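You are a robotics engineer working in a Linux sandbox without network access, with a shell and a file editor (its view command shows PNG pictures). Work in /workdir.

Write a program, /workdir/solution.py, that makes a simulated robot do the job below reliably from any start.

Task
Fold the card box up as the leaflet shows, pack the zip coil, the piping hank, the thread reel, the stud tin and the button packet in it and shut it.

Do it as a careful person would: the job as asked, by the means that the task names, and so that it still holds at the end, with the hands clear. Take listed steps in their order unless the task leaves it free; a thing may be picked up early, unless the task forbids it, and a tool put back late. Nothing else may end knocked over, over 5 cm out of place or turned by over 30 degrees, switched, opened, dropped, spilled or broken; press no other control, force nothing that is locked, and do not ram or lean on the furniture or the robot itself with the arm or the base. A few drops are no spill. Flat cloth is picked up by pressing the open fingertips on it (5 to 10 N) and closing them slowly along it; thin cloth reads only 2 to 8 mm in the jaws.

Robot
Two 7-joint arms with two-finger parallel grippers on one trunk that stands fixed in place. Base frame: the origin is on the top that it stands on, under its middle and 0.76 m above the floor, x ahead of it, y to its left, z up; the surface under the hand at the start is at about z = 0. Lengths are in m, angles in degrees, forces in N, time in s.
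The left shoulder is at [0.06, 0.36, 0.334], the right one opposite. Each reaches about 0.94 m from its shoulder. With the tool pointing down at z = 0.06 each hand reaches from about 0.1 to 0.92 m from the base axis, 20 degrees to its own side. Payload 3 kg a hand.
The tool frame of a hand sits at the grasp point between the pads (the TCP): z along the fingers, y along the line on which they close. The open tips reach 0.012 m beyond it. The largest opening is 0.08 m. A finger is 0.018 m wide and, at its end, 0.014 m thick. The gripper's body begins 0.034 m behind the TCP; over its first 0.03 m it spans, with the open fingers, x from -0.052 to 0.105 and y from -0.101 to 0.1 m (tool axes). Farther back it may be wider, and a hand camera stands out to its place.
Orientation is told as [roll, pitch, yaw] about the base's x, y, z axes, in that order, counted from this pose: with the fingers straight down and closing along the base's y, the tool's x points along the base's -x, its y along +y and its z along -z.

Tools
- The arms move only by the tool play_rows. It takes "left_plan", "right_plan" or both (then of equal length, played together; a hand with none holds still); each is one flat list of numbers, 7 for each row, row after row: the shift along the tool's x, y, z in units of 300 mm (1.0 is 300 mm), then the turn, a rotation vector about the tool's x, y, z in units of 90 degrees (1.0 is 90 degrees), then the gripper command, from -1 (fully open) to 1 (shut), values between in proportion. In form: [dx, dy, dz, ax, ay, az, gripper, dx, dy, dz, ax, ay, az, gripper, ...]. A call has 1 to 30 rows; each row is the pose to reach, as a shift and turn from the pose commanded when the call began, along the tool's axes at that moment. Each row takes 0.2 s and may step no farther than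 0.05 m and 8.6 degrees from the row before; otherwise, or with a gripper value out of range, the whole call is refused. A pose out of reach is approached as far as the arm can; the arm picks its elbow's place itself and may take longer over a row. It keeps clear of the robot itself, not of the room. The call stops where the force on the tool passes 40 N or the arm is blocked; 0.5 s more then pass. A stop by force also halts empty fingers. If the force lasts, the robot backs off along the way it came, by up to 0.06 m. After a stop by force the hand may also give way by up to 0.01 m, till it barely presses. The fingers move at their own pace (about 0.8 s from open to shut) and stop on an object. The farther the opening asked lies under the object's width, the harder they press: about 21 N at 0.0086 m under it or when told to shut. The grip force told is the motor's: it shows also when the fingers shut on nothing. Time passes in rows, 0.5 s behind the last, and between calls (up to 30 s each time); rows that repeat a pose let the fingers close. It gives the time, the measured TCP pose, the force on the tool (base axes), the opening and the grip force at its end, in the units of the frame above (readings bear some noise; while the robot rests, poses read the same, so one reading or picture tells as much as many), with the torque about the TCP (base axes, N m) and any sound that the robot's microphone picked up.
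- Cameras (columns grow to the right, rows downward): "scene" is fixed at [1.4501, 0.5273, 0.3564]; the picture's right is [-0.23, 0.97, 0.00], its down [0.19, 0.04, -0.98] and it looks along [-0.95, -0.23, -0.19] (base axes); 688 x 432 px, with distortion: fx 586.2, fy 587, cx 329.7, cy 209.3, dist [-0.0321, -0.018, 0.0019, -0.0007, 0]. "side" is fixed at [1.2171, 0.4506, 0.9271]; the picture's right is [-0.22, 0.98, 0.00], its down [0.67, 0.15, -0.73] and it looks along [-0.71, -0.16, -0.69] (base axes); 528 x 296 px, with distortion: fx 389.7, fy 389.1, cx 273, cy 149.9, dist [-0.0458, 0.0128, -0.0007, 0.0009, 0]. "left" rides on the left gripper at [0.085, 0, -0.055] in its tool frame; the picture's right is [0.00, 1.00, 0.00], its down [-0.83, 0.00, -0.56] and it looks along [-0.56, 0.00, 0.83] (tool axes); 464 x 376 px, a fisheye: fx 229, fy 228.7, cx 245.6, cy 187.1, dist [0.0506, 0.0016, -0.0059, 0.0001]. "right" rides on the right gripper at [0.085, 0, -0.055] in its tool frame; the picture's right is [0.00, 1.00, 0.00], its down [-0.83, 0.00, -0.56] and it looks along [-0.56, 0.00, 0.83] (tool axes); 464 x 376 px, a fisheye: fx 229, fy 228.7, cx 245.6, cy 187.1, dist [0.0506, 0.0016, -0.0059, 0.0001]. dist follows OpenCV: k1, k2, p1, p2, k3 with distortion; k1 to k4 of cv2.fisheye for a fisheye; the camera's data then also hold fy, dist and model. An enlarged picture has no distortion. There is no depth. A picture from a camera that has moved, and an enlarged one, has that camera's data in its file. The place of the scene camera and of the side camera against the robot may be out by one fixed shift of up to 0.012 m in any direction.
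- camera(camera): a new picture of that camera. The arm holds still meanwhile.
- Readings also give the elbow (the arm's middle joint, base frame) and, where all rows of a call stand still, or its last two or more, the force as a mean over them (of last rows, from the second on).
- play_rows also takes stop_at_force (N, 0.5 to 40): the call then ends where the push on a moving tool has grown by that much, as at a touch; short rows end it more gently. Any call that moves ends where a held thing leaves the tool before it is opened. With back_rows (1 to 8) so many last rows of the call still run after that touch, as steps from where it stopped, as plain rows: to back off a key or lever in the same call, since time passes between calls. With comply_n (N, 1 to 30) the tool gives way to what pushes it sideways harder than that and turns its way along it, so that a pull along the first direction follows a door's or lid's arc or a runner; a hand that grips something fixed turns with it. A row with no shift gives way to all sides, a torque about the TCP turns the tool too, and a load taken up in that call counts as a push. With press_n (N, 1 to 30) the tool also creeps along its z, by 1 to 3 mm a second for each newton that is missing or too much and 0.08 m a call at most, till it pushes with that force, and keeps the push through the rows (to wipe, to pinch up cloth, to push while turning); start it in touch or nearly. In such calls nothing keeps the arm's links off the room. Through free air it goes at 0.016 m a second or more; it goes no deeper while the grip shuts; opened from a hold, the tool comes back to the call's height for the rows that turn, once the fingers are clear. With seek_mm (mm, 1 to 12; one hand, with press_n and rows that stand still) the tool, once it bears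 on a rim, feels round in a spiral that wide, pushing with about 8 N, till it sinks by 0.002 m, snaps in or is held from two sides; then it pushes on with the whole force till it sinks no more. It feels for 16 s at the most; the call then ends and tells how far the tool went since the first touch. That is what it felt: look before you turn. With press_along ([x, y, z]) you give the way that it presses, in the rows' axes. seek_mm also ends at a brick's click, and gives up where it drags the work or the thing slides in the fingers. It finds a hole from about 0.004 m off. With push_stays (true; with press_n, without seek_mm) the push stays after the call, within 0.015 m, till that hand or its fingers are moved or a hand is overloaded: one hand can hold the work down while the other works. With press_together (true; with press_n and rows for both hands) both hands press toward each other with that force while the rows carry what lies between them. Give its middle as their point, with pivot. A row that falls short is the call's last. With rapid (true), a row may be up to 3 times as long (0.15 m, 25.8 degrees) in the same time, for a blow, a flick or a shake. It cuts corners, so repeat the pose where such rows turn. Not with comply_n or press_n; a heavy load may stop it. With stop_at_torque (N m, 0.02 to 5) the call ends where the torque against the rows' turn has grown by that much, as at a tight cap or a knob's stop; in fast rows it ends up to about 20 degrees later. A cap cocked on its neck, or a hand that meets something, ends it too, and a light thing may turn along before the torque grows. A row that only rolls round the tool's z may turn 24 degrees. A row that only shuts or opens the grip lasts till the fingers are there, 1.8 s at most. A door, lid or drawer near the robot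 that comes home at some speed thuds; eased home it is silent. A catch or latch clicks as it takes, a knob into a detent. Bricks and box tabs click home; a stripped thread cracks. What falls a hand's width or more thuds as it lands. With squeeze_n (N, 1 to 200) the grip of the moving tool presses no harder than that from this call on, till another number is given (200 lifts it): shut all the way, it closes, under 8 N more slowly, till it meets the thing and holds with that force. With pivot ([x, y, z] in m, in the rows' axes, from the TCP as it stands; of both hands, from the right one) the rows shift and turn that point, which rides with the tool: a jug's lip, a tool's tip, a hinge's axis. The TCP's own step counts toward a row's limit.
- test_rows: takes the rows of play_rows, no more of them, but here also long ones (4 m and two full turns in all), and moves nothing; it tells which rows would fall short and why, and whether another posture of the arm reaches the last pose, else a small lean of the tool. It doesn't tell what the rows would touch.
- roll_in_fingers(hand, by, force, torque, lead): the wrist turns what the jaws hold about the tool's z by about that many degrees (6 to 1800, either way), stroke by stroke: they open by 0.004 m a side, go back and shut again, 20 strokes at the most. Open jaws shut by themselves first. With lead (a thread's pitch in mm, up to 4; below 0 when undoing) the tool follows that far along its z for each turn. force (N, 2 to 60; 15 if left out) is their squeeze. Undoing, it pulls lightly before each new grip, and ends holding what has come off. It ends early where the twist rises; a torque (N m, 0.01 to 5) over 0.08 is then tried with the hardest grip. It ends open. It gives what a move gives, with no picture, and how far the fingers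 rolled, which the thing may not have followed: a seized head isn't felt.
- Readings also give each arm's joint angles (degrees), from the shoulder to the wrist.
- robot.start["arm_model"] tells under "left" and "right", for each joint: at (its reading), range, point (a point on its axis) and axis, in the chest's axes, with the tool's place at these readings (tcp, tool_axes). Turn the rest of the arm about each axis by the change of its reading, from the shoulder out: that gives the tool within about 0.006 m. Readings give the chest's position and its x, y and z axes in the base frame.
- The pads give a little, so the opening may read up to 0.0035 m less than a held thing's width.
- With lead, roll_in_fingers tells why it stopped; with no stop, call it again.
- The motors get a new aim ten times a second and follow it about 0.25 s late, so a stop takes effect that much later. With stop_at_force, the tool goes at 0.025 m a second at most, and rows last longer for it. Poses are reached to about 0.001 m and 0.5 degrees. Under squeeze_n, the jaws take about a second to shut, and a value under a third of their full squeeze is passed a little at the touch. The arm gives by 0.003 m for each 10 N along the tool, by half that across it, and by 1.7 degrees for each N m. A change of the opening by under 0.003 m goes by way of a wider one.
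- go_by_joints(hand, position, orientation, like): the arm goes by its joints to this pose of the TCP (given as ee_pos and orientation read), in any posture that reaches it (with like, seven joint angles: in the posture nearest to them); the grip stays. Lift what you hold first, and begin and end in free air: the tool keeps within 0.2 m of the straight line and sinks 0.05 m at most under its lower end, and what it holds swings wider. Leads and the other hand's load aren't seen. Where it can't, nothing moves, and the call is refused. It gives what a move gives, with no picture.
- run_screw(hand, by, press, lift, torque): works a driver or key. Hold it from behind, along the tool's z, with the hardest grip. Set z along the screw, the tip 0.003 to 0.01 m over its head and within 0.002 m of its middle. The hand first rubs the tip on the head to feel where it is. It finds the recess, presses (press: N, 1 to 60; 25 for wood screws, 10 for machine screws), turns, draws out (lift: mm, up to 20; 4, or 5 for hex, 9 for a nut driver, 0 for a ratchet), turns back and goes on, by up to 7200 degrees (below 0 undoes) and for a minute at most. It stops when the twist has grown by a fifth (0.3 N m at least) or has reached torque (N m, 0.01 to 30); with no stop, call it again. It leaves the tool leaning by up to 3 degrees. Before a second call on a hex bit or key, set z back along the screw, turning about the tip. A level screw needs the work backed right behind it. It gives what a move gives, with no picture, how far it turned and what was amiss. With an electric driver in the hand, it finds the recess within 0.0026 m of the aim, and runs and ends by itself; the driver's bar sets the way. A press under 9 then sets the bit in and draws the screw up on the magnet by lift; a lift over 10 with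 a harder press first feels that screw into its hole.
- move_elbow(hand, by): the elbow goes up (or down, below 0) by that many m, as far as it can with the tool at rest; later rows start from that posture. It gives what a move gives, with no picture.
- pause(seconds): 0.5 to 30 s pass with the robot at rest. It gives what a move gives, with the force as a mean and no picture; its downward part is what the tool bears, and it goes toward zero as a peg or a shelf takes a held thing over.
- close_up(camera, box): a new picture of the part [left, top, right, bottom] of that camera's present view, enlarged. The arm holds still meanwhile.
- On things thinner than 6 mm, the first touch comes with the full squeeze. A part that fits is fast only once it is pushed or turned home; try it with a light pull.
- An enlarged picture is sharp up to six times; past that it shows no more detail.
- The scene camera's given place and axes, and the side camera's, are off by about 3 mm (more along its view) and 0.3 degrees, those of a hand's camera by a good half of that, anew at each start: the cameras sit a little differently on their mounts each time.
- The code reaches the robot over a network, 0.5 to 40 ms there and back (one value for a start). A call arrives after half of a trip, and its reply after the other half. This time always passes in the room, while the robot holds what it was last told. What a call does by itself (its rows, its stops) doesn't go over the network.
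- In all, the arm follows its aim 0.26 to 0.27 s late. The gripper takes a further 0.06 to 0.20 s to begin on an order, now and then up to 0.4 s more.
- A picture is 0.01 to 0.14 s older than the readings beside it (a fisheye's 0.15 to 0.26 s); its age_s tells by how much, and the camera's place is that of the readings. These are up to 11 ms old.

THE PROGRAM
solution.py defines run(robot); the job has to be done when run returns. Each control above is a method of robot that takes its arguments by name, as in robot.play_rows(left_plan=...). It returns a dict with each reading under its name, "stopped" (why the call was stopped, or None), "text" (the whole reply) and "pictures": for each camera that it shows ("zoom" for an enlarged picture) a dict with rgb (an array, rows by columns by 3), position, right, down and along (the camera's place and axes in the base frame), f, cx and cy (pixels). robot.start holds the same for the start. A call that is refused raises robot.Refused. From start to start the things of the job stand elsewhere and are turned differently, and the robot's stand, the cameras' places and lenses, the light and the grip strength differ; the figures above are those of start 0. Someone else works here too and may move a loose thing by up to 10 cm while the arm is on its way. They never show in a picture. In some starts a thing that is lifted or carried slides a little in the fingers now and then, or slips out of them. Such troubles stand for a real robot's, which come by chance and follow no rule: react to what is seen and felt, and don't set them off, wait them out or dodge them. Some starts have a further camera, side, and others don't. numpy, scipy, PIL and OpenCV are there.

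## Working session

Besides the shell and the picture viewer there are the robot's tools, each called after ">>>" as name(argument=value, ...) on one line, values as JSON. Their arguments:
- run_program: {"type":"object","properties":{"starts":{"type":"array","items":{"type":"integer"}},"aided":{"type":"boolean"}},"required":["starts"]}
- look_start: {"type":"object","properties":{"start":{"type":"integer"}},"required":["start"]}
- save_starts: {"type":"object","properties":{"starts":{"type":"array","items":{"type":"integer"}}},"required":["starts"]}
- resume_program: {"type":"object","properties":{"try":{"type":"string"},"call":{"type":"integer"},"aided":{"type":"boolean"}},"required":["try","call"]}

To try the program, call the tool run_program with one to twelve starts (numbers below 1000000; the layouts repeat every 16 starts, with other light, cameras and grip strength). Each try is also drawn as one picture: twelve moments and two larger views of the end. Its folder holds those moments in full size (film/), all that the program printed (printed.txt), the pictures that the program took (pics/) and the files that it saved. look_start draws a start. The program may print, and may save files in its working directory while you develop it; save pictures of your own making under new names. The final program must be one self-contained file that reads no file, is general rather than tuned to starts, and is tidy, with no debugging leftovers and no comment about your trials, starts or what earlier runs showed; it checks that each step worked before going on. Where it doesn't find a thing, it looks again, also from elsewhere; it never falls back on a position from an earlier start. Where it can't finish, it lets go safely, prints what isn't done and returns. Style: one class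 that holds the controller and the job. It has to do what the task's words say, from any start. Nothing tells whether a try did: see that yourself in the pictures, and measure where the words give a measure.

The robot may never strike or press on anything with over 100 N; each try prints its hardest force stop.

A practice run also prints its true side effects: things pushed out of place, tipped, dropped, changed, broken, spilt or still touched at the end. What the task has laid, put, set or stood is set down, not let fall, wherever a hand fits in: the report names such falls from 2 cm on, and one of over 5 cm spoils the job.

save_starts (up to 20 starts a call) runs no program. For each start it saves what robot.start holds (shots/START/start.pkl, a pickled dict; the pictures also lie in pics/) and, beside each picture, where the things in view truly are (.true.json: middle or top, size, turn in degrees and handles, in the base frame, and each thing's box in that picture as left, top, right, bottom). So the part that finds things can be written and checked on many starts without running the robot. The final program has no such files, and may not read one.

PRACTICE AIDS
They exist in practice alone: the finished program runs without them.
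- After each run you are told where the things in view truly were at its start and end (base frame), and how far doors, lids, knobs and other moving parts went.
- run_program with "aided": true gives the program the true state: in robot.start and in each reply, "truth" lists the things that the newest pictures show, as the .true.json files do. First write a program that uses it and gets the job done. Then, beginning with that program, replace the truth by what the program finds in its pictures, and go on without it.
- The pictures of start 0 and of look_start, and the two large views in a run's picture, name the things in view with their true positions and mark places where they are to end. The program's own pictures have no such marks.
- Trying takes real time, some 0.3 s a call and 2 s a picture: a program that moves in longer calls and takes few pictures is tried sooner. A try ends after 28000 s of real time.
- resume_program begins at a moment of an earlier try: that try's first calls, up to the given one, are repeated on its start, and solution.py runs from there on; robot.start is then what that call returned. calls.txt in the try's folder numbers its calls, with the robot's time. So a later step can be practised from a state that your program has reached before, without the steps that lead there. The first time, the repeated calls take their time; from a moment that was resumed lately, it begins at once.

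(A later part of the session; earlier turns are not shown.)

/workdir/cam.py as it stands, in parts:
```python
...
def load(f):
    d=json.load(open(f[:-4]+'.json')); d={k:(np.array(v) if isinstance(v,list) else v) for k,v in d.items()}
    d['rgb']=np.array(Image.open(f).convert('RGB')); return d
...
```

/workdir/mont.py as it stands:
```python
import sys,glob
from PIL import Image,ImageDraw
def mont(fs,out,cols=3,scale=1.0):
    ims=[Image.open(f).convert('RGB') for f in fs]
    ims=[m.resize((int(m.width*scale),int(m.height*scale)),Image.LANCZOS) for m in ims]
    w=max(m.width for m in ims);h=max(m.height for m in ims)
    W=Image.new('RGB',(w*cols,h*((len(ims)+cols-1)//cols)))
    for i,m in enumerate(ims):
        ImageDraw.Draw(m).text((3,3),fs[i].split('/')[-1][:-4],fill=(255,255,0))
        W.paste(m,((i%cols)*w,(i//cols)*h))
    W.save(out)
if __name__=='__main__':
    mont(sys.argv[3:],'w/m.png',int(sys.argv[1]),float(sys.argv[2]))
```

>>> run_program(starts=[0,4,11], aided=true)

```text
start 0: the program ran to its end; ended at 288 s after 145 calls; force stops 5, the hardest at 50 N; side effects: none; picture: runs/043_start0/film.png
truly, at the start (base frame, m): card box middle [0.252, 0.255, 0.002], turned 87.0 degrees; zip coil middle [0.609, 0.349, 0.017], turned 171.0 degrees; card box inside top [0.251, 0.255, 0.003], turned 87.0 degrees; piping hank middle [0.595, 0.26, 0.016], turned 171.0 degrees; thread reel middle [0.528, 0.322, 0.018], turned 171.0 degrees; stud tin middle [0.512, 0.213, 0.015], turned 171.0 degrees; button packet middle [0.58, 0.166, 0.016], turned 171.0 degrees; card box right front ear middle [0.371, 0.377, 0.002], turned to -0.0 degrees (shut 90.0, open 0.0); card box right side middle [0.258, 0.383, 0.002],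 turned to 0.0 degrees (shut 90.0, open 0.0); card box left front ear middle [0.359, 0.122, 0.002], turned to -0.0 degrees (shut 90.0, open 0.0); card box inner wall middle [0.425, 0.247, 0.002], turned to -0.0 degrees (shut 90.0, open 0.0); card box wall top middle [0.395, 0.248, 0.002], turned to -0.0 degrees (shut 90.0, open 0.0); card box front wall middle [0.366, 0.249, 0.002], turned to -0.0 degrees (shut 90.0, open 0.0); leaflet middle [0.301, -0.117, 0.133], turned 172.0 degrees; notions tray middle [0.559, 0.266, 0.006], turned 171.0 degrees; card box right back ear middle [0.146, 0.388, 0.002], turned to 0.0 degrees (shut 90.0, open 0.0)
truly, at the end (base frame, m): card box middle [0.341, 0.273, 0.002], turned -5.0 degrees; zip coil middle [0.609, 0.349, 0.017], turned 171.0 degrees; card box inside top [0.341, 0.274, 0.004], turned -5.0 degrees; piping hank middle [0.595, 0.26, 0.016], turned 171.0 degrees; thread reel middle [0.528, 0.322, 0.018], turned 171.0 degrees; stud tin middle [0.512, 0.213, 0.015], turned 171.0 degrees; button packet middle [0.58, 0.166, 0.016], turned 171.0 degrees; card box inner wall middle [0.332, 0.176, 0.068], turned to 35.1 degrees (shut 90.0, open 0.0); card box wall top middle [0.33, 0.156, 0.048], turned to 52.2 degrees (shut 90.0, open 0.0); card box front wall middle [0.331, 0.17, 0.023], turned to 53.0 degrees (shut 90.0, open 0.0); card box left front ear middle [0.256, 0.193, 0.033], turned to 81.0 degrees (shut 90.0, open 0.0); card box right front ear middle [0.415, 0.175, 0.036], turned to 76.5 degrees (shut 90.0, open 0.0); card box back wall middle [0.352, 0.385, 0.002], turned to -0.4 degrees (shut 90.0, open 0.0); card box right back ear middle [0.461, 0.374, 0.027], turned to -0.1 degrees (shut 90.0, open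 0.0); card box lid middle [0.362, 0.493, 0.002], turned to -0.1 degrees (shut 90.0, open 0.0); card box left side middle [0.236, 0.283, 0.029], turned to 80.1 degrees (shut 90.0, open 0.0)
truly, parts that move: card box right front ear turns from 90 (shut) to 0 (open) degrees: -0 at the start, -9.6 to 149.5 on the way, 76.5 at the end; card box right side turns from 90 (shut) to 0 (open) degrees: 0 at the start, -0.7 to 140.1 on the way, 71.3 at the end; card box left front ear turns from 90 (shut) to 0 (open) degrees: -0 at the start, -12.5 to 149.8 on the way, 81 at the end; card box inner wall turns from 90 (shut) to 0 (open) degrees: -0 at the start, -0.9 to 65.6 on the way, 35.1 at the end; card box wall top turns from 90 (shut) to 0 (open) degrees: -0 at the start, -1.1 to 95.2 on the way, 52.2 at the end; card box front wall turns from 90 (shut) to 0 (open) degrees: -0 at the start, -0 to 94.9 on the way, 53 at the end; card box right back ear turns from 90 (shut) to 0 (open) degrees: 0 at the start, -9.5 to 0 on the way, -0.1 at the end; card box back wall turns from 90 (shut) to 0 (open) degrees: -0 at the start, -0.4 to 0.3 on the way, -0.4 at the end
 17.9] w 0.0029 LS:84 LFE:150 LBE:-39 RS:71
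   t=146 cpu=9 LS:81 LFE:77 LBE:-39 RS:71 [  0.336   0.251 -96.   ]
right front ear
  right works, clear 0.017 [-5.  0.  0.] hold [-0.115 -0.07   0.018] [  0.  35. 120.]
   pinch 0.0025 [-0.1 -1.2  0.3]
   peak F [-3.6 -0.5  1.6] H [ 3.8  0.4 16.7] w 0.0025 LS:83 LFE:77 LBE:-39 RS:84 RFE:150
   t=173 cpu=10 LS:81 LFE:77 LBE:-38 RS:70 RFE:76 [  0.336   0.252 -96.   ]
front
  right works, clear 0.018 [0. 0. 0.] hold [-0.07   0.038  0.018] [  0. -20.  45.]
   t=199 cpu=13 FW:5 LS:83 LFE:77 LBE:-38 RS:70 RFE:76 [  0.337   0.252 -96.   ]
   peak F [ 3.3 -0.6 18.8] H [-3.8 -2.2 22.7] w 0.0001 FW:95 WT:64 IW:15 LS:83 LFE:140 LBE:-38 RS:80 RFE:127
   t=218 cpu=14 FW:40 WT:31 IW:1 LS:80 LFE:78 LBE:-38 RS:71 RFE:76 [  0.339   0.252 -96.   ]
roll
  slide [  0.339   0.252 -96.   ] -> [  0.345   0.28  -96.   ] cpu=18
   at [  0.34   0.28 -96.  ]
  right works, clear 0.015 [  0.   0. -90.] hold [-0.111 -0.     0.018] [  0. -20.   0.]
   peak F [3.3 0.2 1.3] H [ 3.6 -1.4 17.8] w 0.049 FW:92 WT:43 IW:2 LS:82 LFE:104 LBE:-38 RS:71 RFE:106
STOP stopped in row 8 (right hand): the force on the tool passed its limit at 40 N (the readings are from after the
   peak F [ 0.3 -0.5  6.2] H [-1.6 -1.3  2. ] w 0.0416 FW:93 WT:64 IW:9 LS:82 LFE:109 LBE:-39 RS:71 RFE:119
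STOP stopped in row 5 (right hand): the force on the tool passed its limit at 41 N (the readings are from after the
   peak F [ 0.8 -0.1  5.3] H [0.1 0.4 0.3] w 0.0409 FW:92 WT:66 IW:9 LS:82 LFE:110 LBE:-42 RS:71 RFE:116
STOP stopped in row 7 (right hand): the force on the tool passed its limit at 50 N (the readings are from after the
   peak F [-0.8 -0.1  6.6] H [-0.  -0.6 -0.5] w 0.0377 FW:91 WT:63 IW:11 LS:82 LFE:104 LBE:-39 RS:71 RFE:110
STOP stopped in row 6 (right hand): the force on the tool passed its limit at 40 N (the readings are from after the
   peak F [ 0.4 -0.5  6.4] H [ 0.8 -0.   0.2] w 0.0387 FW:91 WT:80 IW:6 LS:82 LFE:99 LBE:-39 RS:71 RFE:103
STOP stopped in row 2 (right hand): the force on the tool passed its limit at 40 N (the readings are from after the
   peak F [0.1 0.2 2.9] H [-0.2  0.1 -0.5] w 0.0313 FW:86 WT:84 IW:28 LS:82 LFE:89 LBE:-38 RS:71 RFE:89
   peak F [-6.5  0.5 21.7] H [ 0.2 -0.3 -0.3] w 0.0185 FW:89 WT:95 IW:65 LS:82 LFE:90 LBE:-38 RS:71 RFE:90
   peak F [-7.7  0.7 23.4] H [0.  0.5 0. ] w 0.0184 FW:89 WT:95 IW:66 LS:82 LFE:90 LBE:-38 RS:71 RFE:90
   t=288 cpu=19 FW:53 WT:52 IW:35 LS:80 LFE:81 LBE:-38 RS:71 RFE:76 [  0.341   0.273 -95.   ]

start 4: the program ran to its end; ended at 293 s after 152 calls; force stops 0; side effects: none; picture: runs/043_start4/film.png
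truly, at the start (base frame, m): card box middle [0.279, 0.179, 0.002], turned 112.0 degrees; zip coil middle [0.6, 0.366, 0.017], turned -175.0 degrees; card box inside top [0.278, 0.178, 0.003], turned 112.0 degrees; piping hank middle [0.607, 0.276, 0.016], turned -175.0 degrees; thread reel middle [0.527, 0.32, 0.018], turned -175.0 degrees; stud tin middle [0.538, 0.211, 0.015], turned -175.0 degrees; button packet middle [0.615, 0.182, 0.016], turned -175.0 degrees; card box right front ear middle [0.335, 0.34, 0.002], turned to -0.0 degrees (shut 90.0, open 0.0); card box inner wall middle [0.439, 0.245, 0.002], turned to -0.0 degrees (shut 90.0, open 0.0); card box wall top middle [0.412, 0.233, 0.002], turned to -0.0 degrees (shut 90.0, open 0.0); card box front wall middle [0.384, 0.222, 0.002], turned to -0.0 degrees (shut 90.0, open 0.0); card box right side middle [0.231, 0.297, 0.002], turned to 0.0 degrees (shut 90.0, open 0.0); leaflet middle [0.391, -0.145, 0.133], turned 172.0 degrees; card box left front ear middle [0.432, 0.103, 0.002], turned to -0.0 degrees (shut 90.0, open 0.0); notions tray middle [0.571, 0.274, 0.006], turned -175.0 degrees; iron heat dial middle [0.92, -0.035, 0.087], turned to 0.0 degrees (shut 0.0, open 270.0)
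truly, at the end (base frame, m): card box middle [0.353, 0.297, 0.002], turned -13.0 degrees; zip coil middle [0.604, 0.364, 0.017], turned -175.0 degrees; card box inside top [0.354, 0.299, 0.003], turned -13.0 degrees; piping hank middle [0.612, 0.275, 0.016], turned -175.0 degrees; thread reel middle [0.532, 0.318, 0.018], turned -175.0 degrees; stud tin middle [0.542, 0.209, 0.015], turned -175.0 degrees; button packet middle [0.619, 0.18, 0.016], turned -175.0 degrees; card box wall top middle [0.332, 0.207, 0.051], turned to 143.6 degrees (shut 90.0, open 0.0); card box inner wall middle [0.336, 0.224, 0.028], turned to 10.7 degrees (shut 90.0, open 0.0); card box front wall middle [0.332, 0.209, 0.028], turned to 80.5 degrees (shut 90.0, open 0.0); card box back wall middle [0.379, 0.407, 0.002], turned to -0.0 degrees (shut 90.0, open 0.0); card box left front ear middle [0.235, 0.268, 0.029], turned to 161.4 degrees (shut 90.0, open 0.0); card box right front ear middle [0.445, 0.219, 0.029], turned to 161.6 degrees (shut 90.0, open 0.0); card box right back ear middle [0.489, 0.381, 0.025], turned to 5.3 degrees (shut 90.0, open 0.0); card box left back ear middle [0.266, 0.433, 0.024], turned to -0.8 degrees (shut 90.0, open 0.0); card box lid middle [0.404, 0.513, 0.002], turned to -0.0 degrees (shut 90.0, open 0.0)
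truly, parts that move: card box right front ear turns from 90 (shut) to 0 (open) degrees: -0 at the start, -12.2 to 172 on the way, 161.6 at the end; card box inner wall turns from 90 (shut) to 0 (open) degrees: -0 at the start, -0.7 to 18.3 on the way, 10.7 at the end; card box wall top turns from 90 (shut) to 0 (open) degrees: -0 at the start, -0.8 to 143.6 on the way, 143.6 at the end; card box front wall turns from 90 (shut) to 0 (open) degrees: -0 at the start, -0 to 111.5 on the way, 80.5 at the end; card box right side turns from 90 (shut) to 0 (open) degrees: 0 at the start, 0 to 141.6 on the way, 73.4 at the end; card box left front ear turns from 90 (shut) to 0 (open) degrees: -0 at the start, -8.9 to 172 on the way, 161.4 at the end; iron heat dial turns from 0 (shut) to 270 (open) degrees: 0 at the start, 0 to 0 on the way, 0 at the end; card box right back ear turns from 90 (shut) to 0 (open) degrees: 0 at the start, -12.2 to 5.5 on the way, 5.3 at the end
 9.9] H [ 1.6 -4.9 22.8] w 0.0 LS:71 RS:142 RFE:-12 RBE:-12
   t=98 cpu=7 LS:71 RS:72 RFE:-2 RBE:-2 [  0.276   0.181 -48.   ]
left front ear
  slide [  0.276   0.181 -48.   ] -> [  0.36    0.205 -84.   ] cpu=10
   at [  0.349   0.206 -84.   ]
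  right works, clear 0.018 [ -5.  -0. 179.] hold [-0.17   0.07   0.015] [ 0.  0. 60.]
   pinch 0.0028 [ 1.8  0.5 -0.6]
   peak F [-2.8  1.9  2.5] H [-0.  -1.  12.1] w 0.0028 LS:85 LFE:150 RS:71 RFE:-2 RBE:-2
   t=141 cpu=10 LS:70 LFE:77 RS:71 RFE:-2 RBE:-2 [  0.348   0.206 -84.   ]
right front ear
  right works, clear 0.018 [   5.   -0. -178.] hold [-0.172 -0.004  0.018] [ 0. 20. 60.]
   pinch 0.0026 [ 1.7 -0.6 -0.6]
   peak F [3.8 1.1 0. ] H [ 0.1 -2.9 17.2] w 0.0026 LS:70 LFE:77 RS:85 RFE:149 RBE:-2
   t=165 cpu=11 LS:70 LFE:77 RS:71 RFE:77 RBE:-2 [  0.348   0.206 -84.   ]
front
  right works, clear 0.015 [0. 0. 0.] hold [-0.07   0.038  0.018] [  0. -20.  45.]
   t=195 cpu=14 LS:70 LFE:77 RS:71 RFE:77 RBE:-2 [  0.348   0.206 -84.   ]
   t=204 cpu=14 LS:70 LFE:77 RS:71 RFE:77 RBE:-2 [  0.348   0.206 -84.   ]
   t=213 cpu=14 FW:5 LS:70 LFE:77 RS:71 RFE:77 RBE:-2 [  0.348   0.206 -84.   ]
   peak F [-2.8 -2.9 22. ] H [-4.5  1.3 27.6] w 0.0 FW:102 WT:48 IW:18 LS:70 LFE:139 RS:71 RFE:139 RBE:-2
   t=231 cpu=14 FW:55 WT:23 IW:6 LS:70 LFE:139 RS:69 RFE:78 RBE:-2 [  0.348   0.206 -84.   ]
roll
  slide [  0.348   0.206 -84.   ] -> [   0.345    0.295 -102.   ] cpu=18
   at [   0.353    0.297 -103.   ]
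  right works, clear 0.018 [ 0.  0. 90.] hold [-0.111 -0.     0.018] [  0. -20.   0.]
   peak F [ 4.  -0.3  1.6] H [ 1.3 -2.5 21.2] w 0.0496 FW:96 WT:33 IW:6 LS:68 LFE:110 RS:73 RFE:110 RBE:3
   peak F [ 3.9 -0.   4.4] H [ 1.8 -1.9 20.5] w 0.0447 FW:107 WT:57 IW:12 LS:68 LFE:151 RS:73 RFE:151 RBE:4
   peak F [ 2.3 -0.9  7.8] H [ 1.7 -1.9 21.4] w 0.0416 FW:110 WT:74 IW:12 LS:68 LFE:160 RS:73 RFE:160 RBE:5
   peak F [-1.7 -0.7  9.6] H [ 2.3 -2.5 20.8] w 0.039 FW:112 WT:101 IW:12 LS:68 LFE:172 RS:73 RFE:172 RBE:5
   peak F [-8.  -0.7 20.9] H [ 1.8 -2.4 21.4] w 0.0366 FW:110 WT:106 IW:10 LS:68 LFE:172 RS:73 RFE:172 RBE:5
   peak F [ 2.5 -1.8 26.6] H [ 1.2 -2.1 21.6] w 0.0229 FW:97 WT:135 IW:5 LS:68 LFE:168 RS:73 RFE:168 RBE:5
   peak F [ 2.8 -2.6 25.1] H [ 1.6 -1.5 20.6] w 0.0201 FW:90 WT:142 IW:5 LS:68 LFE:166 RS:73 RFE:166 RBE:5
   peak F [ 2.1 -1.9 23.2] H [ 1.3 -1.6 20.8] w 0.0195 FW:89 WT:143 IW:5 LS:68 LFE:165 RS:73 RFE:165 RBE:5
   t=293 cpu=19 FW:80 WT:144 IW:11 LS:68 LFE:161 RS:73 RFE:162 RBE:5 [   0.353    0.297 -103.   ]

start 11: the program ran to its end; ended at 302 s after 154 calls; force stops 1, the hardest at 40 N; side effects: none; picture: runs/043_start11/film.png
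truly, at the start (base frame, m): card box middle [0.243, 0.34, 0.002], turned 90.0 degrees; zip coil middle [0.742, 0.274, 0.017], turned 152.0 degrees; card box inside top [0.241, 0.34, 0.003], turned 90.0 degrees; piping hank middle [0.7, 0.195, 0.016], turned 152.0 degrees; thread reel middle [0.656, 0.275, 0.018], turned 152.0 degrees; stud tin middle [0.606, 0.177, 0.015], turned 152.0 degrees; button packet middle [0.655, 0.111, 0.016], turned 152.0 degrees; card box right front ear middle [0.355, 0.468, 0.002], turned to -0.0 degrees (shut 90.0, open 0.0); card box right side middle [0.243, 0.468, 0.002], turned to 0.0 degrees (shut 90.0, open 0.0); card box front wall middle [0.356, 0.34, 0.002], turned to -0.0 degrees (shut 90.0, open 0.0); card box wall top middle [0.386, 0.34, 0.002], turned to -0.0 degrees (shut 90.0, open 0.0); card box inner wall middle [0.415, 0.34, 0.002], turned to -0.0 degrees (shut 90.0, open 0.0); leaflet middle [0.277, 0.01, 0.133], turned 180.0 degrees; card box right back ear middle [0.13, 0.468, 0.002], turned to 0.0 degrees (shut 90.0, open 0.0); card box left front ear middle [0.355, 0.212, 0.002], turned to -0.0 degrees (shut 90.0, open 0.0); card box back wall middle [0.129, 0.34, 0.002], turned to -0.0 degrees (shut 90.0, open 0.0)
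truly, at the end (base frame, m): card box middle [0.397, 0.382, 0.002], turned 120.0 degrees; zip coil middle [0.743, 0.273, 0.017], turned 153.0 degrees; card box inside top [0.396, 0.381, 0.003], turned 120.0 degrees; piping hank middle [0.701, 0.194, 0.016], turned 152.0 degrees; thread reel middle [0.657, 0.273, 0.018], turned 152.0 degrees; stud tin middle [0.607, 0.175, 0.015], turned 152.0 degrees; button packet middle [0.656, 0.11, 0.016], turned 152.0 degrees; card box wall top middle [0.477, 0.427, 0.052], turned to 141.8 degrees (shut 90.0, open 0.0); card box inner wall middle [0.462, 0.419, 0.028], turned to 12.8 degrees (shut 90.0, open 0.0); card box front wall middle [0.475, 0.427, 0.028], turned to 81.8 degrees (shut 90.0, open 0.0); card box back wall middle [0.299, 0.325, 0.002], turned to 0.0 degrees (shut 90.0, open 0.0); card box left front ear middle [0.499, 0.315, 0.029], turned to 160.9 degrees (shut 90.0, open 0.0); card box right front ear middle [0.391, 0.504, 0.029], turned to 160.0 degrees (shut 90.0, open 0.0); card box left back ear middle [0.358, 0.224, 0.023], turned to -1.5 degrees (shut 90.0, open 0.0); card box right back ear middle [0.241, 0.427, 0.023], turned to -0.6 degrees (shut 90.0, open 0.0); card box lid middle [0.205, 0.272, 0.002], turned to 0.0 degrees (shut 90.0, open 0.0)
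truly, parts that move: card box right front ear turns from 90 (shut) to 0 (open) degrees: -0 at the start, -11.2 to 167.9 on the way, 160 at the end; card box right side turns from 90 (shut) to 0 (open) degrees: 0 at the start, 0 to 140.8 on the way, 72 at the end; card box front wall turns from 90 (shut) to 0 (open) degrees: -0 at the start, -0 to 112.3 on the way, 81.8 at the end; card box wall top turns from 90 (shut) to 0 (open) degrees: -0 at the start, -0.5 to 141.9 on the way, 141.8 at the end; card box inner wall turns from 90 (shut) to 0 (open) degrees: -0 at the start, -0.2 to 21 on the way, 12.8 at the end; card box right back ear turns from 90 (shut) to 0 (open) degrees: 0 at the start, -11.2 to 0.1 on the way, -0.6 at the end; card box left front ear turns from 90 (shut) to 0 (open) degrees: -0 at the start, -13.7 to 168.4 on the way, 160.9 at the end; card box back wall turns from 90 (shut) to 0 (open) degrees: -0 at the start, -0.7 to 2 on the way, 0 at the end
8  4.4 11.2] H [ 1.3 -4.9 24.4] w 0.0003 LS:74 LFE:-2 LBE:-2 RS:141 RFE:-11 RBE:-11
   t=104 cpu=7 LS:74 LFE:-2 LBE:-2 RS:72 [  0.365   0.343 -36.   ]
left front ear
  right works, clear 0.012 [ 5.  0. -2.] hold [-0.115 -0.     0.018] [  0.  35. 120.]
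   pinch 0.0023 [-0.5 -1.9  0.2]
   peak F [-1.4  0.4  4.7] H [ 0.5  1.1 13.3] w 0.0023 LS:85 LFE:150 LBE:-2 RS:72
   t=131 cpu=8 LS:73 LFE:77 LBE:-2 RS:72 [  0.365   0.343 -36.   ]
right front ear
  slide [  0.365   0.343 -36.   ] -> [0.375 0.31  0.   ] cpu=10
   at [0.375 0.302 0.   ]
  left works, clear 0.018 [-5.  0.  1.] hold [-0.17  -0.07   0.015] [  0.   0. 120.]
   pinch 0.0026 [-0.4 -1.4  0.5]
   peak F [-2.8 -2.3  0.5] H [0.6 1.4 9.4] w 0.0026 LS:74 LFE:77 LBE:-2 RS:85 RFE:150
   t=176 cpu=10 LS:74 LFE:77 LBE:-2 RS:70 RFE:77 [0.375 0.302 0.   ]
front
  slide [0.375 0.302 0.   ] -> [ 0.39   0.385 30.   ] cpu=18
   at [ 0.393  0.377 30.   ]
  left works, clear 0.018 [0. 0. 0.] hold [-0.07   0.003  0.018] [  0. -20.  45.]
   t=232 cpu=20 LS:74 LFE:77 LBE:-2 RS:70 RFE:77 [ 0.395  0.379 30.   ]
   t=243 cpu=20 FW:6 LS:74 LFE:77 LBE:-2 RS:70 RFE:77 [ 0.395  0.38  30.   ]
   peak F [-7.5  5.2 32.8] H [-3.6 -1.2 22. ] w 0.0 FW:100 WT:49 IW:21 LS:74 LFE:134 LBE:-2 RS:74 RFE:134
   t=263 cpu=21 FW:42 WT:23 IW:6 LS:70 LFE:77 LBE:-2 RS:72 RFE:77 [ 0.395  0.379 30.   ]
roll
  left works, clear 0.018 [  0.   0. -90.] hold [-0.111 -0.     0.018] [  0. -20.   0.]
   peak F [4.5 1.3 1.2] H [-3.4 -4.4 17.4] w 0.0497 FW:97 WT:31 IW:8 BW:2 LS:70 LFE:113 LBE:-2 RS:72 RFE:113
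   peak F [4.  0.3 4.6] H [-2.3 -3.2 16.5] w 0.0444 FW:109 WT:53 IW:16 LS:70 LFE:150 LBE:-2 RS:72 RFE:150
   peak F [0.4 1.6 8.8] H [-3.  -3.6 17.2] w 0.0425 FW:112 WT:78 IW:14 LS:70 LFE:161 LBE:-2 RS:72 RFE:161
STOP stopped in row 3 (left hand): the force on the tool passed its limit at 40 N (the readings are from after the 
   peak F [-0.7  0.   2.8] H [-1.3 -0.4  2.1] w 0.0435 FW:104 WT:100 IW:13 LS:70 LFE:167 LBE:-2 RS:72 RFE:167
   peak F [-0.3  0.6  3.5] H [-0.5 -0.9  1.2] w 0.0354 FW:99 WT:123 IW:15 LS:70 LFE:168 LBE:-2 RS:72 RFE:168
   peak F [-2.5  1.5 14.3] H [-0.3 -0.9  0.1] w 0.026 FW:87 WT:138 IW:13 LS:70 LFE:163 LBE:-2 RS:72 RFE:162
   peak F [-5.4  0.5 12.7] H [-0.5 -0.3  0.6] w 0.0247 FW:83 WT:141 IW:13 LS:70 LFE:161 LBE:-2 RS:72 RFE:160
   peak F [-4.6  1.6 14.2] H [0.5 0.6 0.2] w 0.0247 FW:83 WT:142 IW:13 LS:70 LFE:161 LBE:-2 RS:72 RFE:160
   t=302 cpu=21 FW:82 WT:142 IW:13 LS:70 LFE:161 LBE:-2 RS:72 RFE:160 [ 0.397  0.382 30.   ]
```

```bash
cd /workdir && cat > lg.py <<'E'
import json,sys,numpy as np
d,a,b=sys.argv[1],float(sys.argv[2]),float(sys.argv[3]); yaw=np.radians(float(sys.argv[4])) if len(sys.argv)>4 else 0
c=np.array([float(x) for x in sys.argv[5:7]]+[0]) if len(sys.argv)>6 else np.zeros(3)
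F=np.array([[np.cos(yaw),np.sin(yaw),0],[-np.sin(yaw),np.cos(yaw),0],[0,0,1]])
for i,r in enumerate(json.load(open(f'runs/{d}/log.json'))):
    if a<=r['time']<=b: print(i,'%.1f'%r['time'],*[x for h in('left','right') for x in (h[0],(1000*F@(r[h+'_ee_pos']-c)).round(1),(F@r[h+'_force']).round(1),round(r[h+'_grip_width']*1000,1))])
E
python3 lg.py 043_start4 182 216 -84 .348 .206; echo; python3 lg.py 043_start0 188 200 -96 .336 .252; head -16 runs/043_start0/printed.txt
```

```text
   at [ 0.252  0.255 -3.   ]

left side
  right works, clear 0.012 [ 0.  0. 90.] hold [0.055 0.066 0.018] [ 0. 35. 45.]
   t=21 cpu=1 LS:5 [ 0.253  0.257 -3.   ]
   peak F [ 0.1 -8.1  8.1] H [-2.5  4.7 22.6] w 0.0001 LS:141 LFE:-12 LBE:-12
   t=38 cpu=1 LS:73 [ 0.254  0.257 -3.   ]
right side
  slide [ 0.254  0.257 -3.   ] -> [ 0.27  0.37 -6.  ] cpu=4
   at [ 0.269  0.361 -6.   ]
  left works, clear 0.015 [-15.   0. -90.] hold [ 0.055 -0.062  0.018] [  0. -20.  90.]
   t=83 cpu=6 LS:73 RS:9 [ 0.27   0.362 -6.   ]
   peak F [-2.6  0.2 12.9] H [-1.1 -6.4 23.2] w 0.0 LS:73 RS:140 RFE:-10 RBE:-10
   t=99 cpu=6 LS:73 RS:71 [ 0.27   0.363 -6.   ]
left front ear
  slide [ 0.27   0.363 -6.   ] -> [  0.345   0.25  -96.   ] cpu=8Traceback (most recent call last):
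  File "/workdir/lg.py", line 6, in <module>
    if a<=r['time']<=b: print(i,'%.1f'%r['time'],*[x for h in('left','right') for x in (h[0],(1000*F@(r[h+'_ee_pos']-c)).round(1),(F@r[h+'_force']).round(1),round(r[h+'_grip_width']*1000,1))])
          ~^^^^^^^^
KeyError: 'time'
Traceback (most recent call last):
  File "/workdir/lg.py", line 6, in <module>
    if a<=r['time']<=b: print(i,'%.1f'%r['time'],*[x for h in('left','right') for x in (h[0],(1000*F@(r[h+'_ee_pos']-c)).round(1),(F@r[h+'_force']).round(1),round(r[h+'_grip_width']*1000,1))])
          ~^^^^^^^^
KeyError: 'time'
```

```bash
cd /workdir && ls runs/043_start0/pics/*.png | tail -9; python3 mont.py 4 1 $(ls runs/043_start0/pics/*_right.png | tail -8)
```

```text
runs/043_start0/pics/156_right.png
runs/043_start0/pics/158_right.png
runs/043_start0/pics/161_right.png
runs/043_start0/pics/163_right.png
runs/043_start0/pics/165_right.png
runs/043_start0/pics/167_right.png
runs/043_start0/pics/169_right.png
runs/043_start0/pics/171_right.png
runs/043_start0/pics/175_scene.png
```

View /workdir/w/m.png

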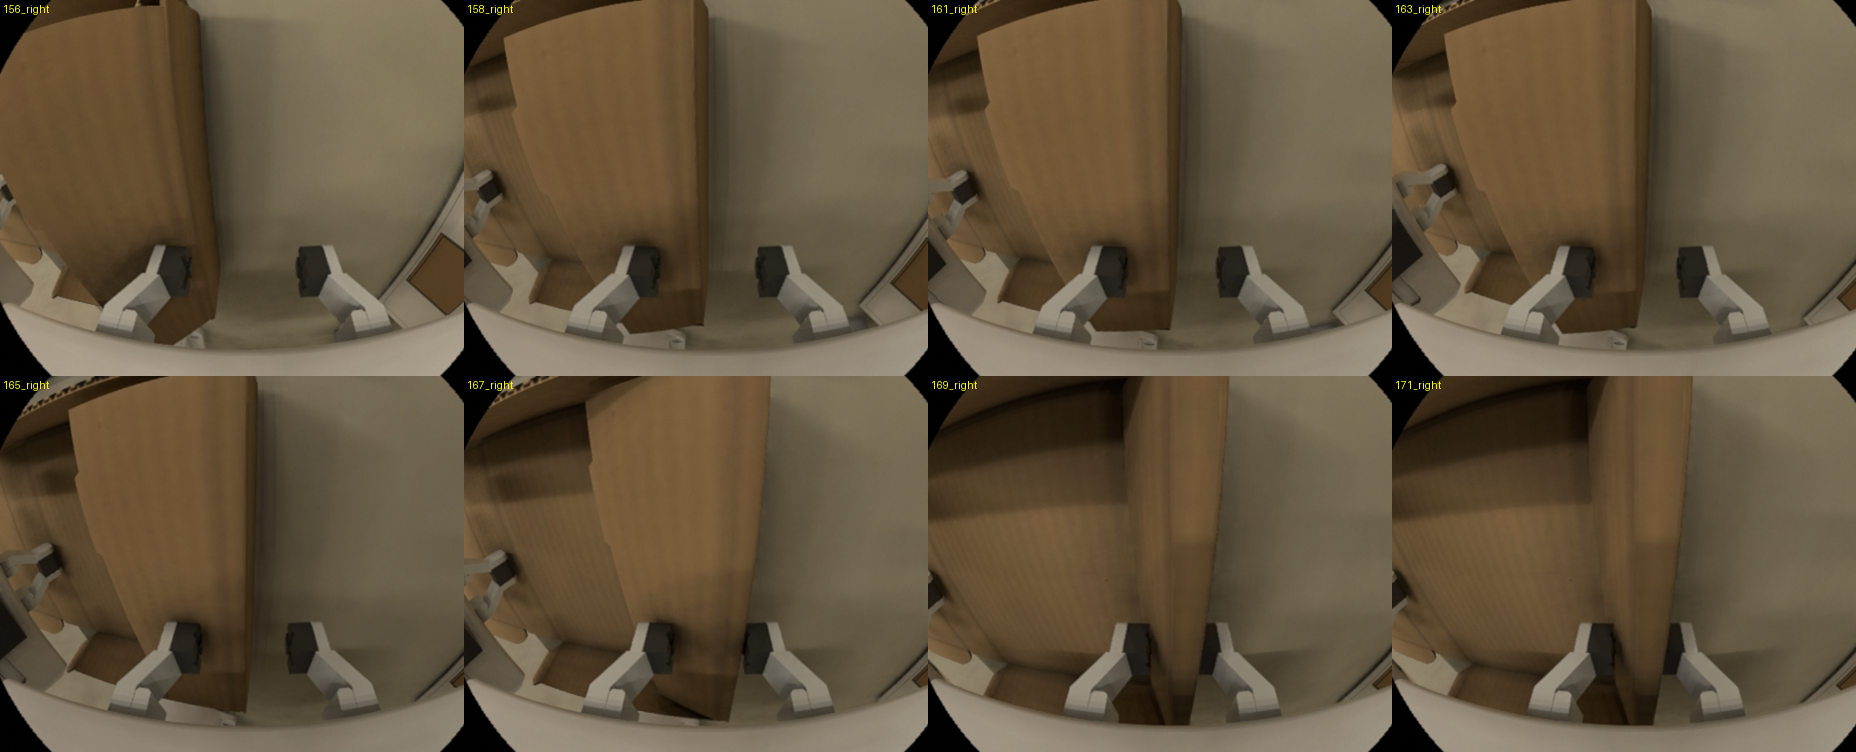

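```bash
cd /workdir && sed -i "s/if a<=r\['time'\]<=b/if 'left_ee_pos' in r and a<=r.get('time',-1)<=b/" lg.py; python3 lg.py 043_start4 182 216 -84 .348 .206; echo; python3 lg.py 043_start0 188 200 -96 .336 .252;echo;  python3 lg.py 043_start0 245 290 -96 .340 .280
```

```text
90 182.6 l [-70.4  38.2  17.5] [-0.5  0.9 10.7] 0.0 r [212.6  54.7 115.1] [-0.2  0.5 -1. ] 30.0
91 184.1 l [-70.4  38.1  17.3] [ 0.2  2.4 20.7] 0.0 r [212.6  54.7 115.1] [-1.   0.1  0.5] 30.0
92 185.0 l [-70.4  38.1  17.2] [-1.4  1.6 26.8] 0.0 r [212.4  54.6 115.1] [-0.1 -0.2 -0.2] 30.0
93 187.0 l [-70.4  38.1  17.2] [-0.2  3.1 27.3] 0.0 r [209.9  55.   13.2] [0.  0.4 0.3] 0.0
94 188.9 l [-70.5  38.   17.2] [-0.2  2.6 27.3] 0.0 r [209.6  55.   12.7] [11.3 -1.1  4.2] 0.0
95 193.2 l [-70.9  37.9  17.2] [-2.3  2.7 26.9] 0.0 r [180.9  54.8  81.4] [ 0.8  0.1 -0.2] 0.0
96 194.6 l [-70.9  37.9  17.2] [-2.   1.1 26.6] 0.0 r [212.3  54.6  81.8] [-0.2  0.4 -0.2] 0.0
98 196.3 l [-70.8  37.9  17.2] [-2.3  1.4 26.2] 0.0 r [210.9  54.   12.4] [ 0.2 -0.9  0.4] 0.0
99 198.3 l [-70.9  37.9  17.2] [-2.3  2.2 26.7] 0.0 r [209.2  55.4  12.4] [ 7.3 -0.9  0.6] 0.0
100 202.6 l [-71.   37.8  16.9] [-3.4  1.1 27. ] 0.0 r [180.4  55.   81.6] [-0.3  0.1 -0.4] 0.0
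101 203.9 l [-71.   37.8  16.9] [-4.4  0.5 27.5] 0.0 r [211.9  54.1  81.8] [0.  0.1 1.1] 0.0
103 205.7 l [-71.   37.8  16.9] [-4.   1.2 27.9] 0.0 r [210.8  54.9  12.7] [ 0.4  0.1 -0.3] 0.0
104 207.6 l [-71.   37.8  16.9] [-3.3  1.8 27. ] 0.0 r [209.   55.   12.8] [ 7.1 -1.2  0. ] 0.0
105 211.9 l [-71.2  37.8  16.9] [-4.1  0.2 27. ] 0.0 r [182.5  55.2  81.2] [ 5.  -0.4  2.1] 0.0
106 213.3 l [-71.2  37.8  16.9] [-3.9  1.2 27.2] 0.0 r [211.1  54.5  80.9] [ 0.9  0.7 -0.2] 0.0
108 215.0 l [-71.2  37.8  16.9] [-3.6 -0.1 26.6] 0.0 r [211.   55.8  12.7] [-0.2 -0.2 -0.2] 0.0

92 188.8 l [-70.3  37.5  17.5] [-1.1 -2.3 19.3] 0.0 r [212.3  55.1 115. ] [-0.1 -0.1  0.2] 29.4
93 189.9 l [-70.3  37.5  17.4] [-0.2 -1.5 22.6] 0.0 r [212.3  55.1 115. ] [-0.4  0.3  0.3] 29.4
94 191.8 l [-70.2  37.5  17.4] [-1.5 -2.2 22.5] 0.0 r [210.6  55.2  12.4] [0.4 0.8 1.1] 0.1
95 193.8 l [-70.5  37.5  17.4] [-2.4 -3.2 24.1] 0.0 r [208.7  55.2  12.9] [10.1  1.  -0.2] 0.1
96 198.1 l [-70.8  37.7  17.4] [-2.7 -4.  22.6] 0.0 r [183.5  54.9  81.3] [ 3.  -0.6  0.7] 0.1
97 199.4 l [-70.8  37.7  17.4] [-3.2 -3.3 23.8] 0.0 r [212.5  56.4  82.8] [ 0.5  0.5 -0.2] 0.1

116 245.0 l [-325.3   28.6  394.3] [ 0.  -0.1 -0.3] 0.0 r [  38.9 -102.    42. ] [0.1 0.8 0.7] 40.0
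117 246.1 l [-325.3   28.6  394.3] [ 0.9  0.9 -0.1] 0.0 r [  39.2 -103.1  117.6] [-0.5  0.1  0. ] 40.0
119 249.6 l [-325.2   28.7  394.3] [ 0.   0.7 -0.2] 0.0 r [138.9 104.1 292.3] [-0.8  0.1  0.8] 40.0
120 252.7 l [-325.2   28.7  394.3] [-0.1  0.5  0.6] 0.0 r [423.2 122.6 531. ] [-0.4  0.7 -0.4] 40.0
121 256.0 l [-111.3   -0.2  115.1] [-0.7 -0.1 -0.4] 0.0 r [423.  122.7 530.9] [-0.1 -0.2  1. ] 40.0
122 259.3 l [-111.3   -0.2  115.1] [1.  0.4 0.2] 0.0 r [205.7  -0.3 114.7] [0.9 0.4 0.6] 40.0
123 262.1 l [-110.8    0.9   17.6] [ 2.3 -0.1  6.4] 0.0 r [ 2.057e+02 -1.000e-01  1.149e+02] [ 0.2 -0.1 -0.1] 40.0
124 263.6 l [-111.1    0.8   17.3] [ 6.2 -1.7 18.2] 0.0 r [ 2.057e+02 -1.000e-01  1.150e+02] [ 0.1 -0.3 -0.3] 40.0
125 265.1 l [-111.1    0.8   17.3] [ 5.7 -0.5 18.4] 0.0 r [203.6  -1.1  44.4] [2.3 0.4 3.9] 49.7
126 270.6 l [-111.6    0.9   17.1] [ 3.6 -1.4 17.8] 0.0 r [108.8   0.4  81. ] [3.3 0.2 1.3] 49.0
128 272.7 l [-114.8    1.4   17.5] [-1.6 -1.3  2. ] 0.0 r [80.   1.  76.8] [ 0.3 -0.5  6.2] 41.6
130 274.5 l [-114.7    1.2   17.6] [0.1 0.4 0.3] 0.0 r [66.8  3.  73.9] [ 0.8 -0.1  5.3] 40.9
132 276.3 l [-114.7    1.5   17.7] [-0.  -0.6 -0.5] 0.0 r [62.7  3.5 73.9] [-0.8 -0.1  6.6] 37.7
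134 277.9 l [-114.6    1.5   17.7] [ 0.8 -0.   0.2] 0.0 r [62.4  3.3 67.5] [ 0.4 -0.5  6.4] 38.7
136 278.9 l [-114.7    1.5   17.7] [-0.2  0.1 -0.5] 0.0 r [62.1  3.9 60.3] [0.1 0.2 2.9] 31.3
138 280.2 l [-114.7    1.5   17.8] [ 0.2 -0.3 -0.3] 0.0 r [74.9  0.4 38.8] [-6.5  0.5 21.7] 18.5
140 281.9 l [-114.6    1.5   17.8] [0.  0.5 0. ] 0.0 r [75.8  0.4 38.8] [-7.7  0.7 23.4] 18.4
142 284.3 l [-114.6    1.5   17.7] [0.3 0.8 0.2] 0.0 r [75.9  0.5 39.3] [ 1.7 -0.4  2.9] 31.1
143 286.3 l [-114.7    1.4   17.8] [ 0.  -0.2  0.9] 0.0 r [ 75.2   2.8 115. ] [-0.3  0.2 -0.9] 30.1
144 288.0 l [-119.6    3.1  121.6] [ 0.  -0.3 -0.1] 0.0 r [ 75.1   3.  114.9] [-1.  -0.4 -0.2] 30.1
```

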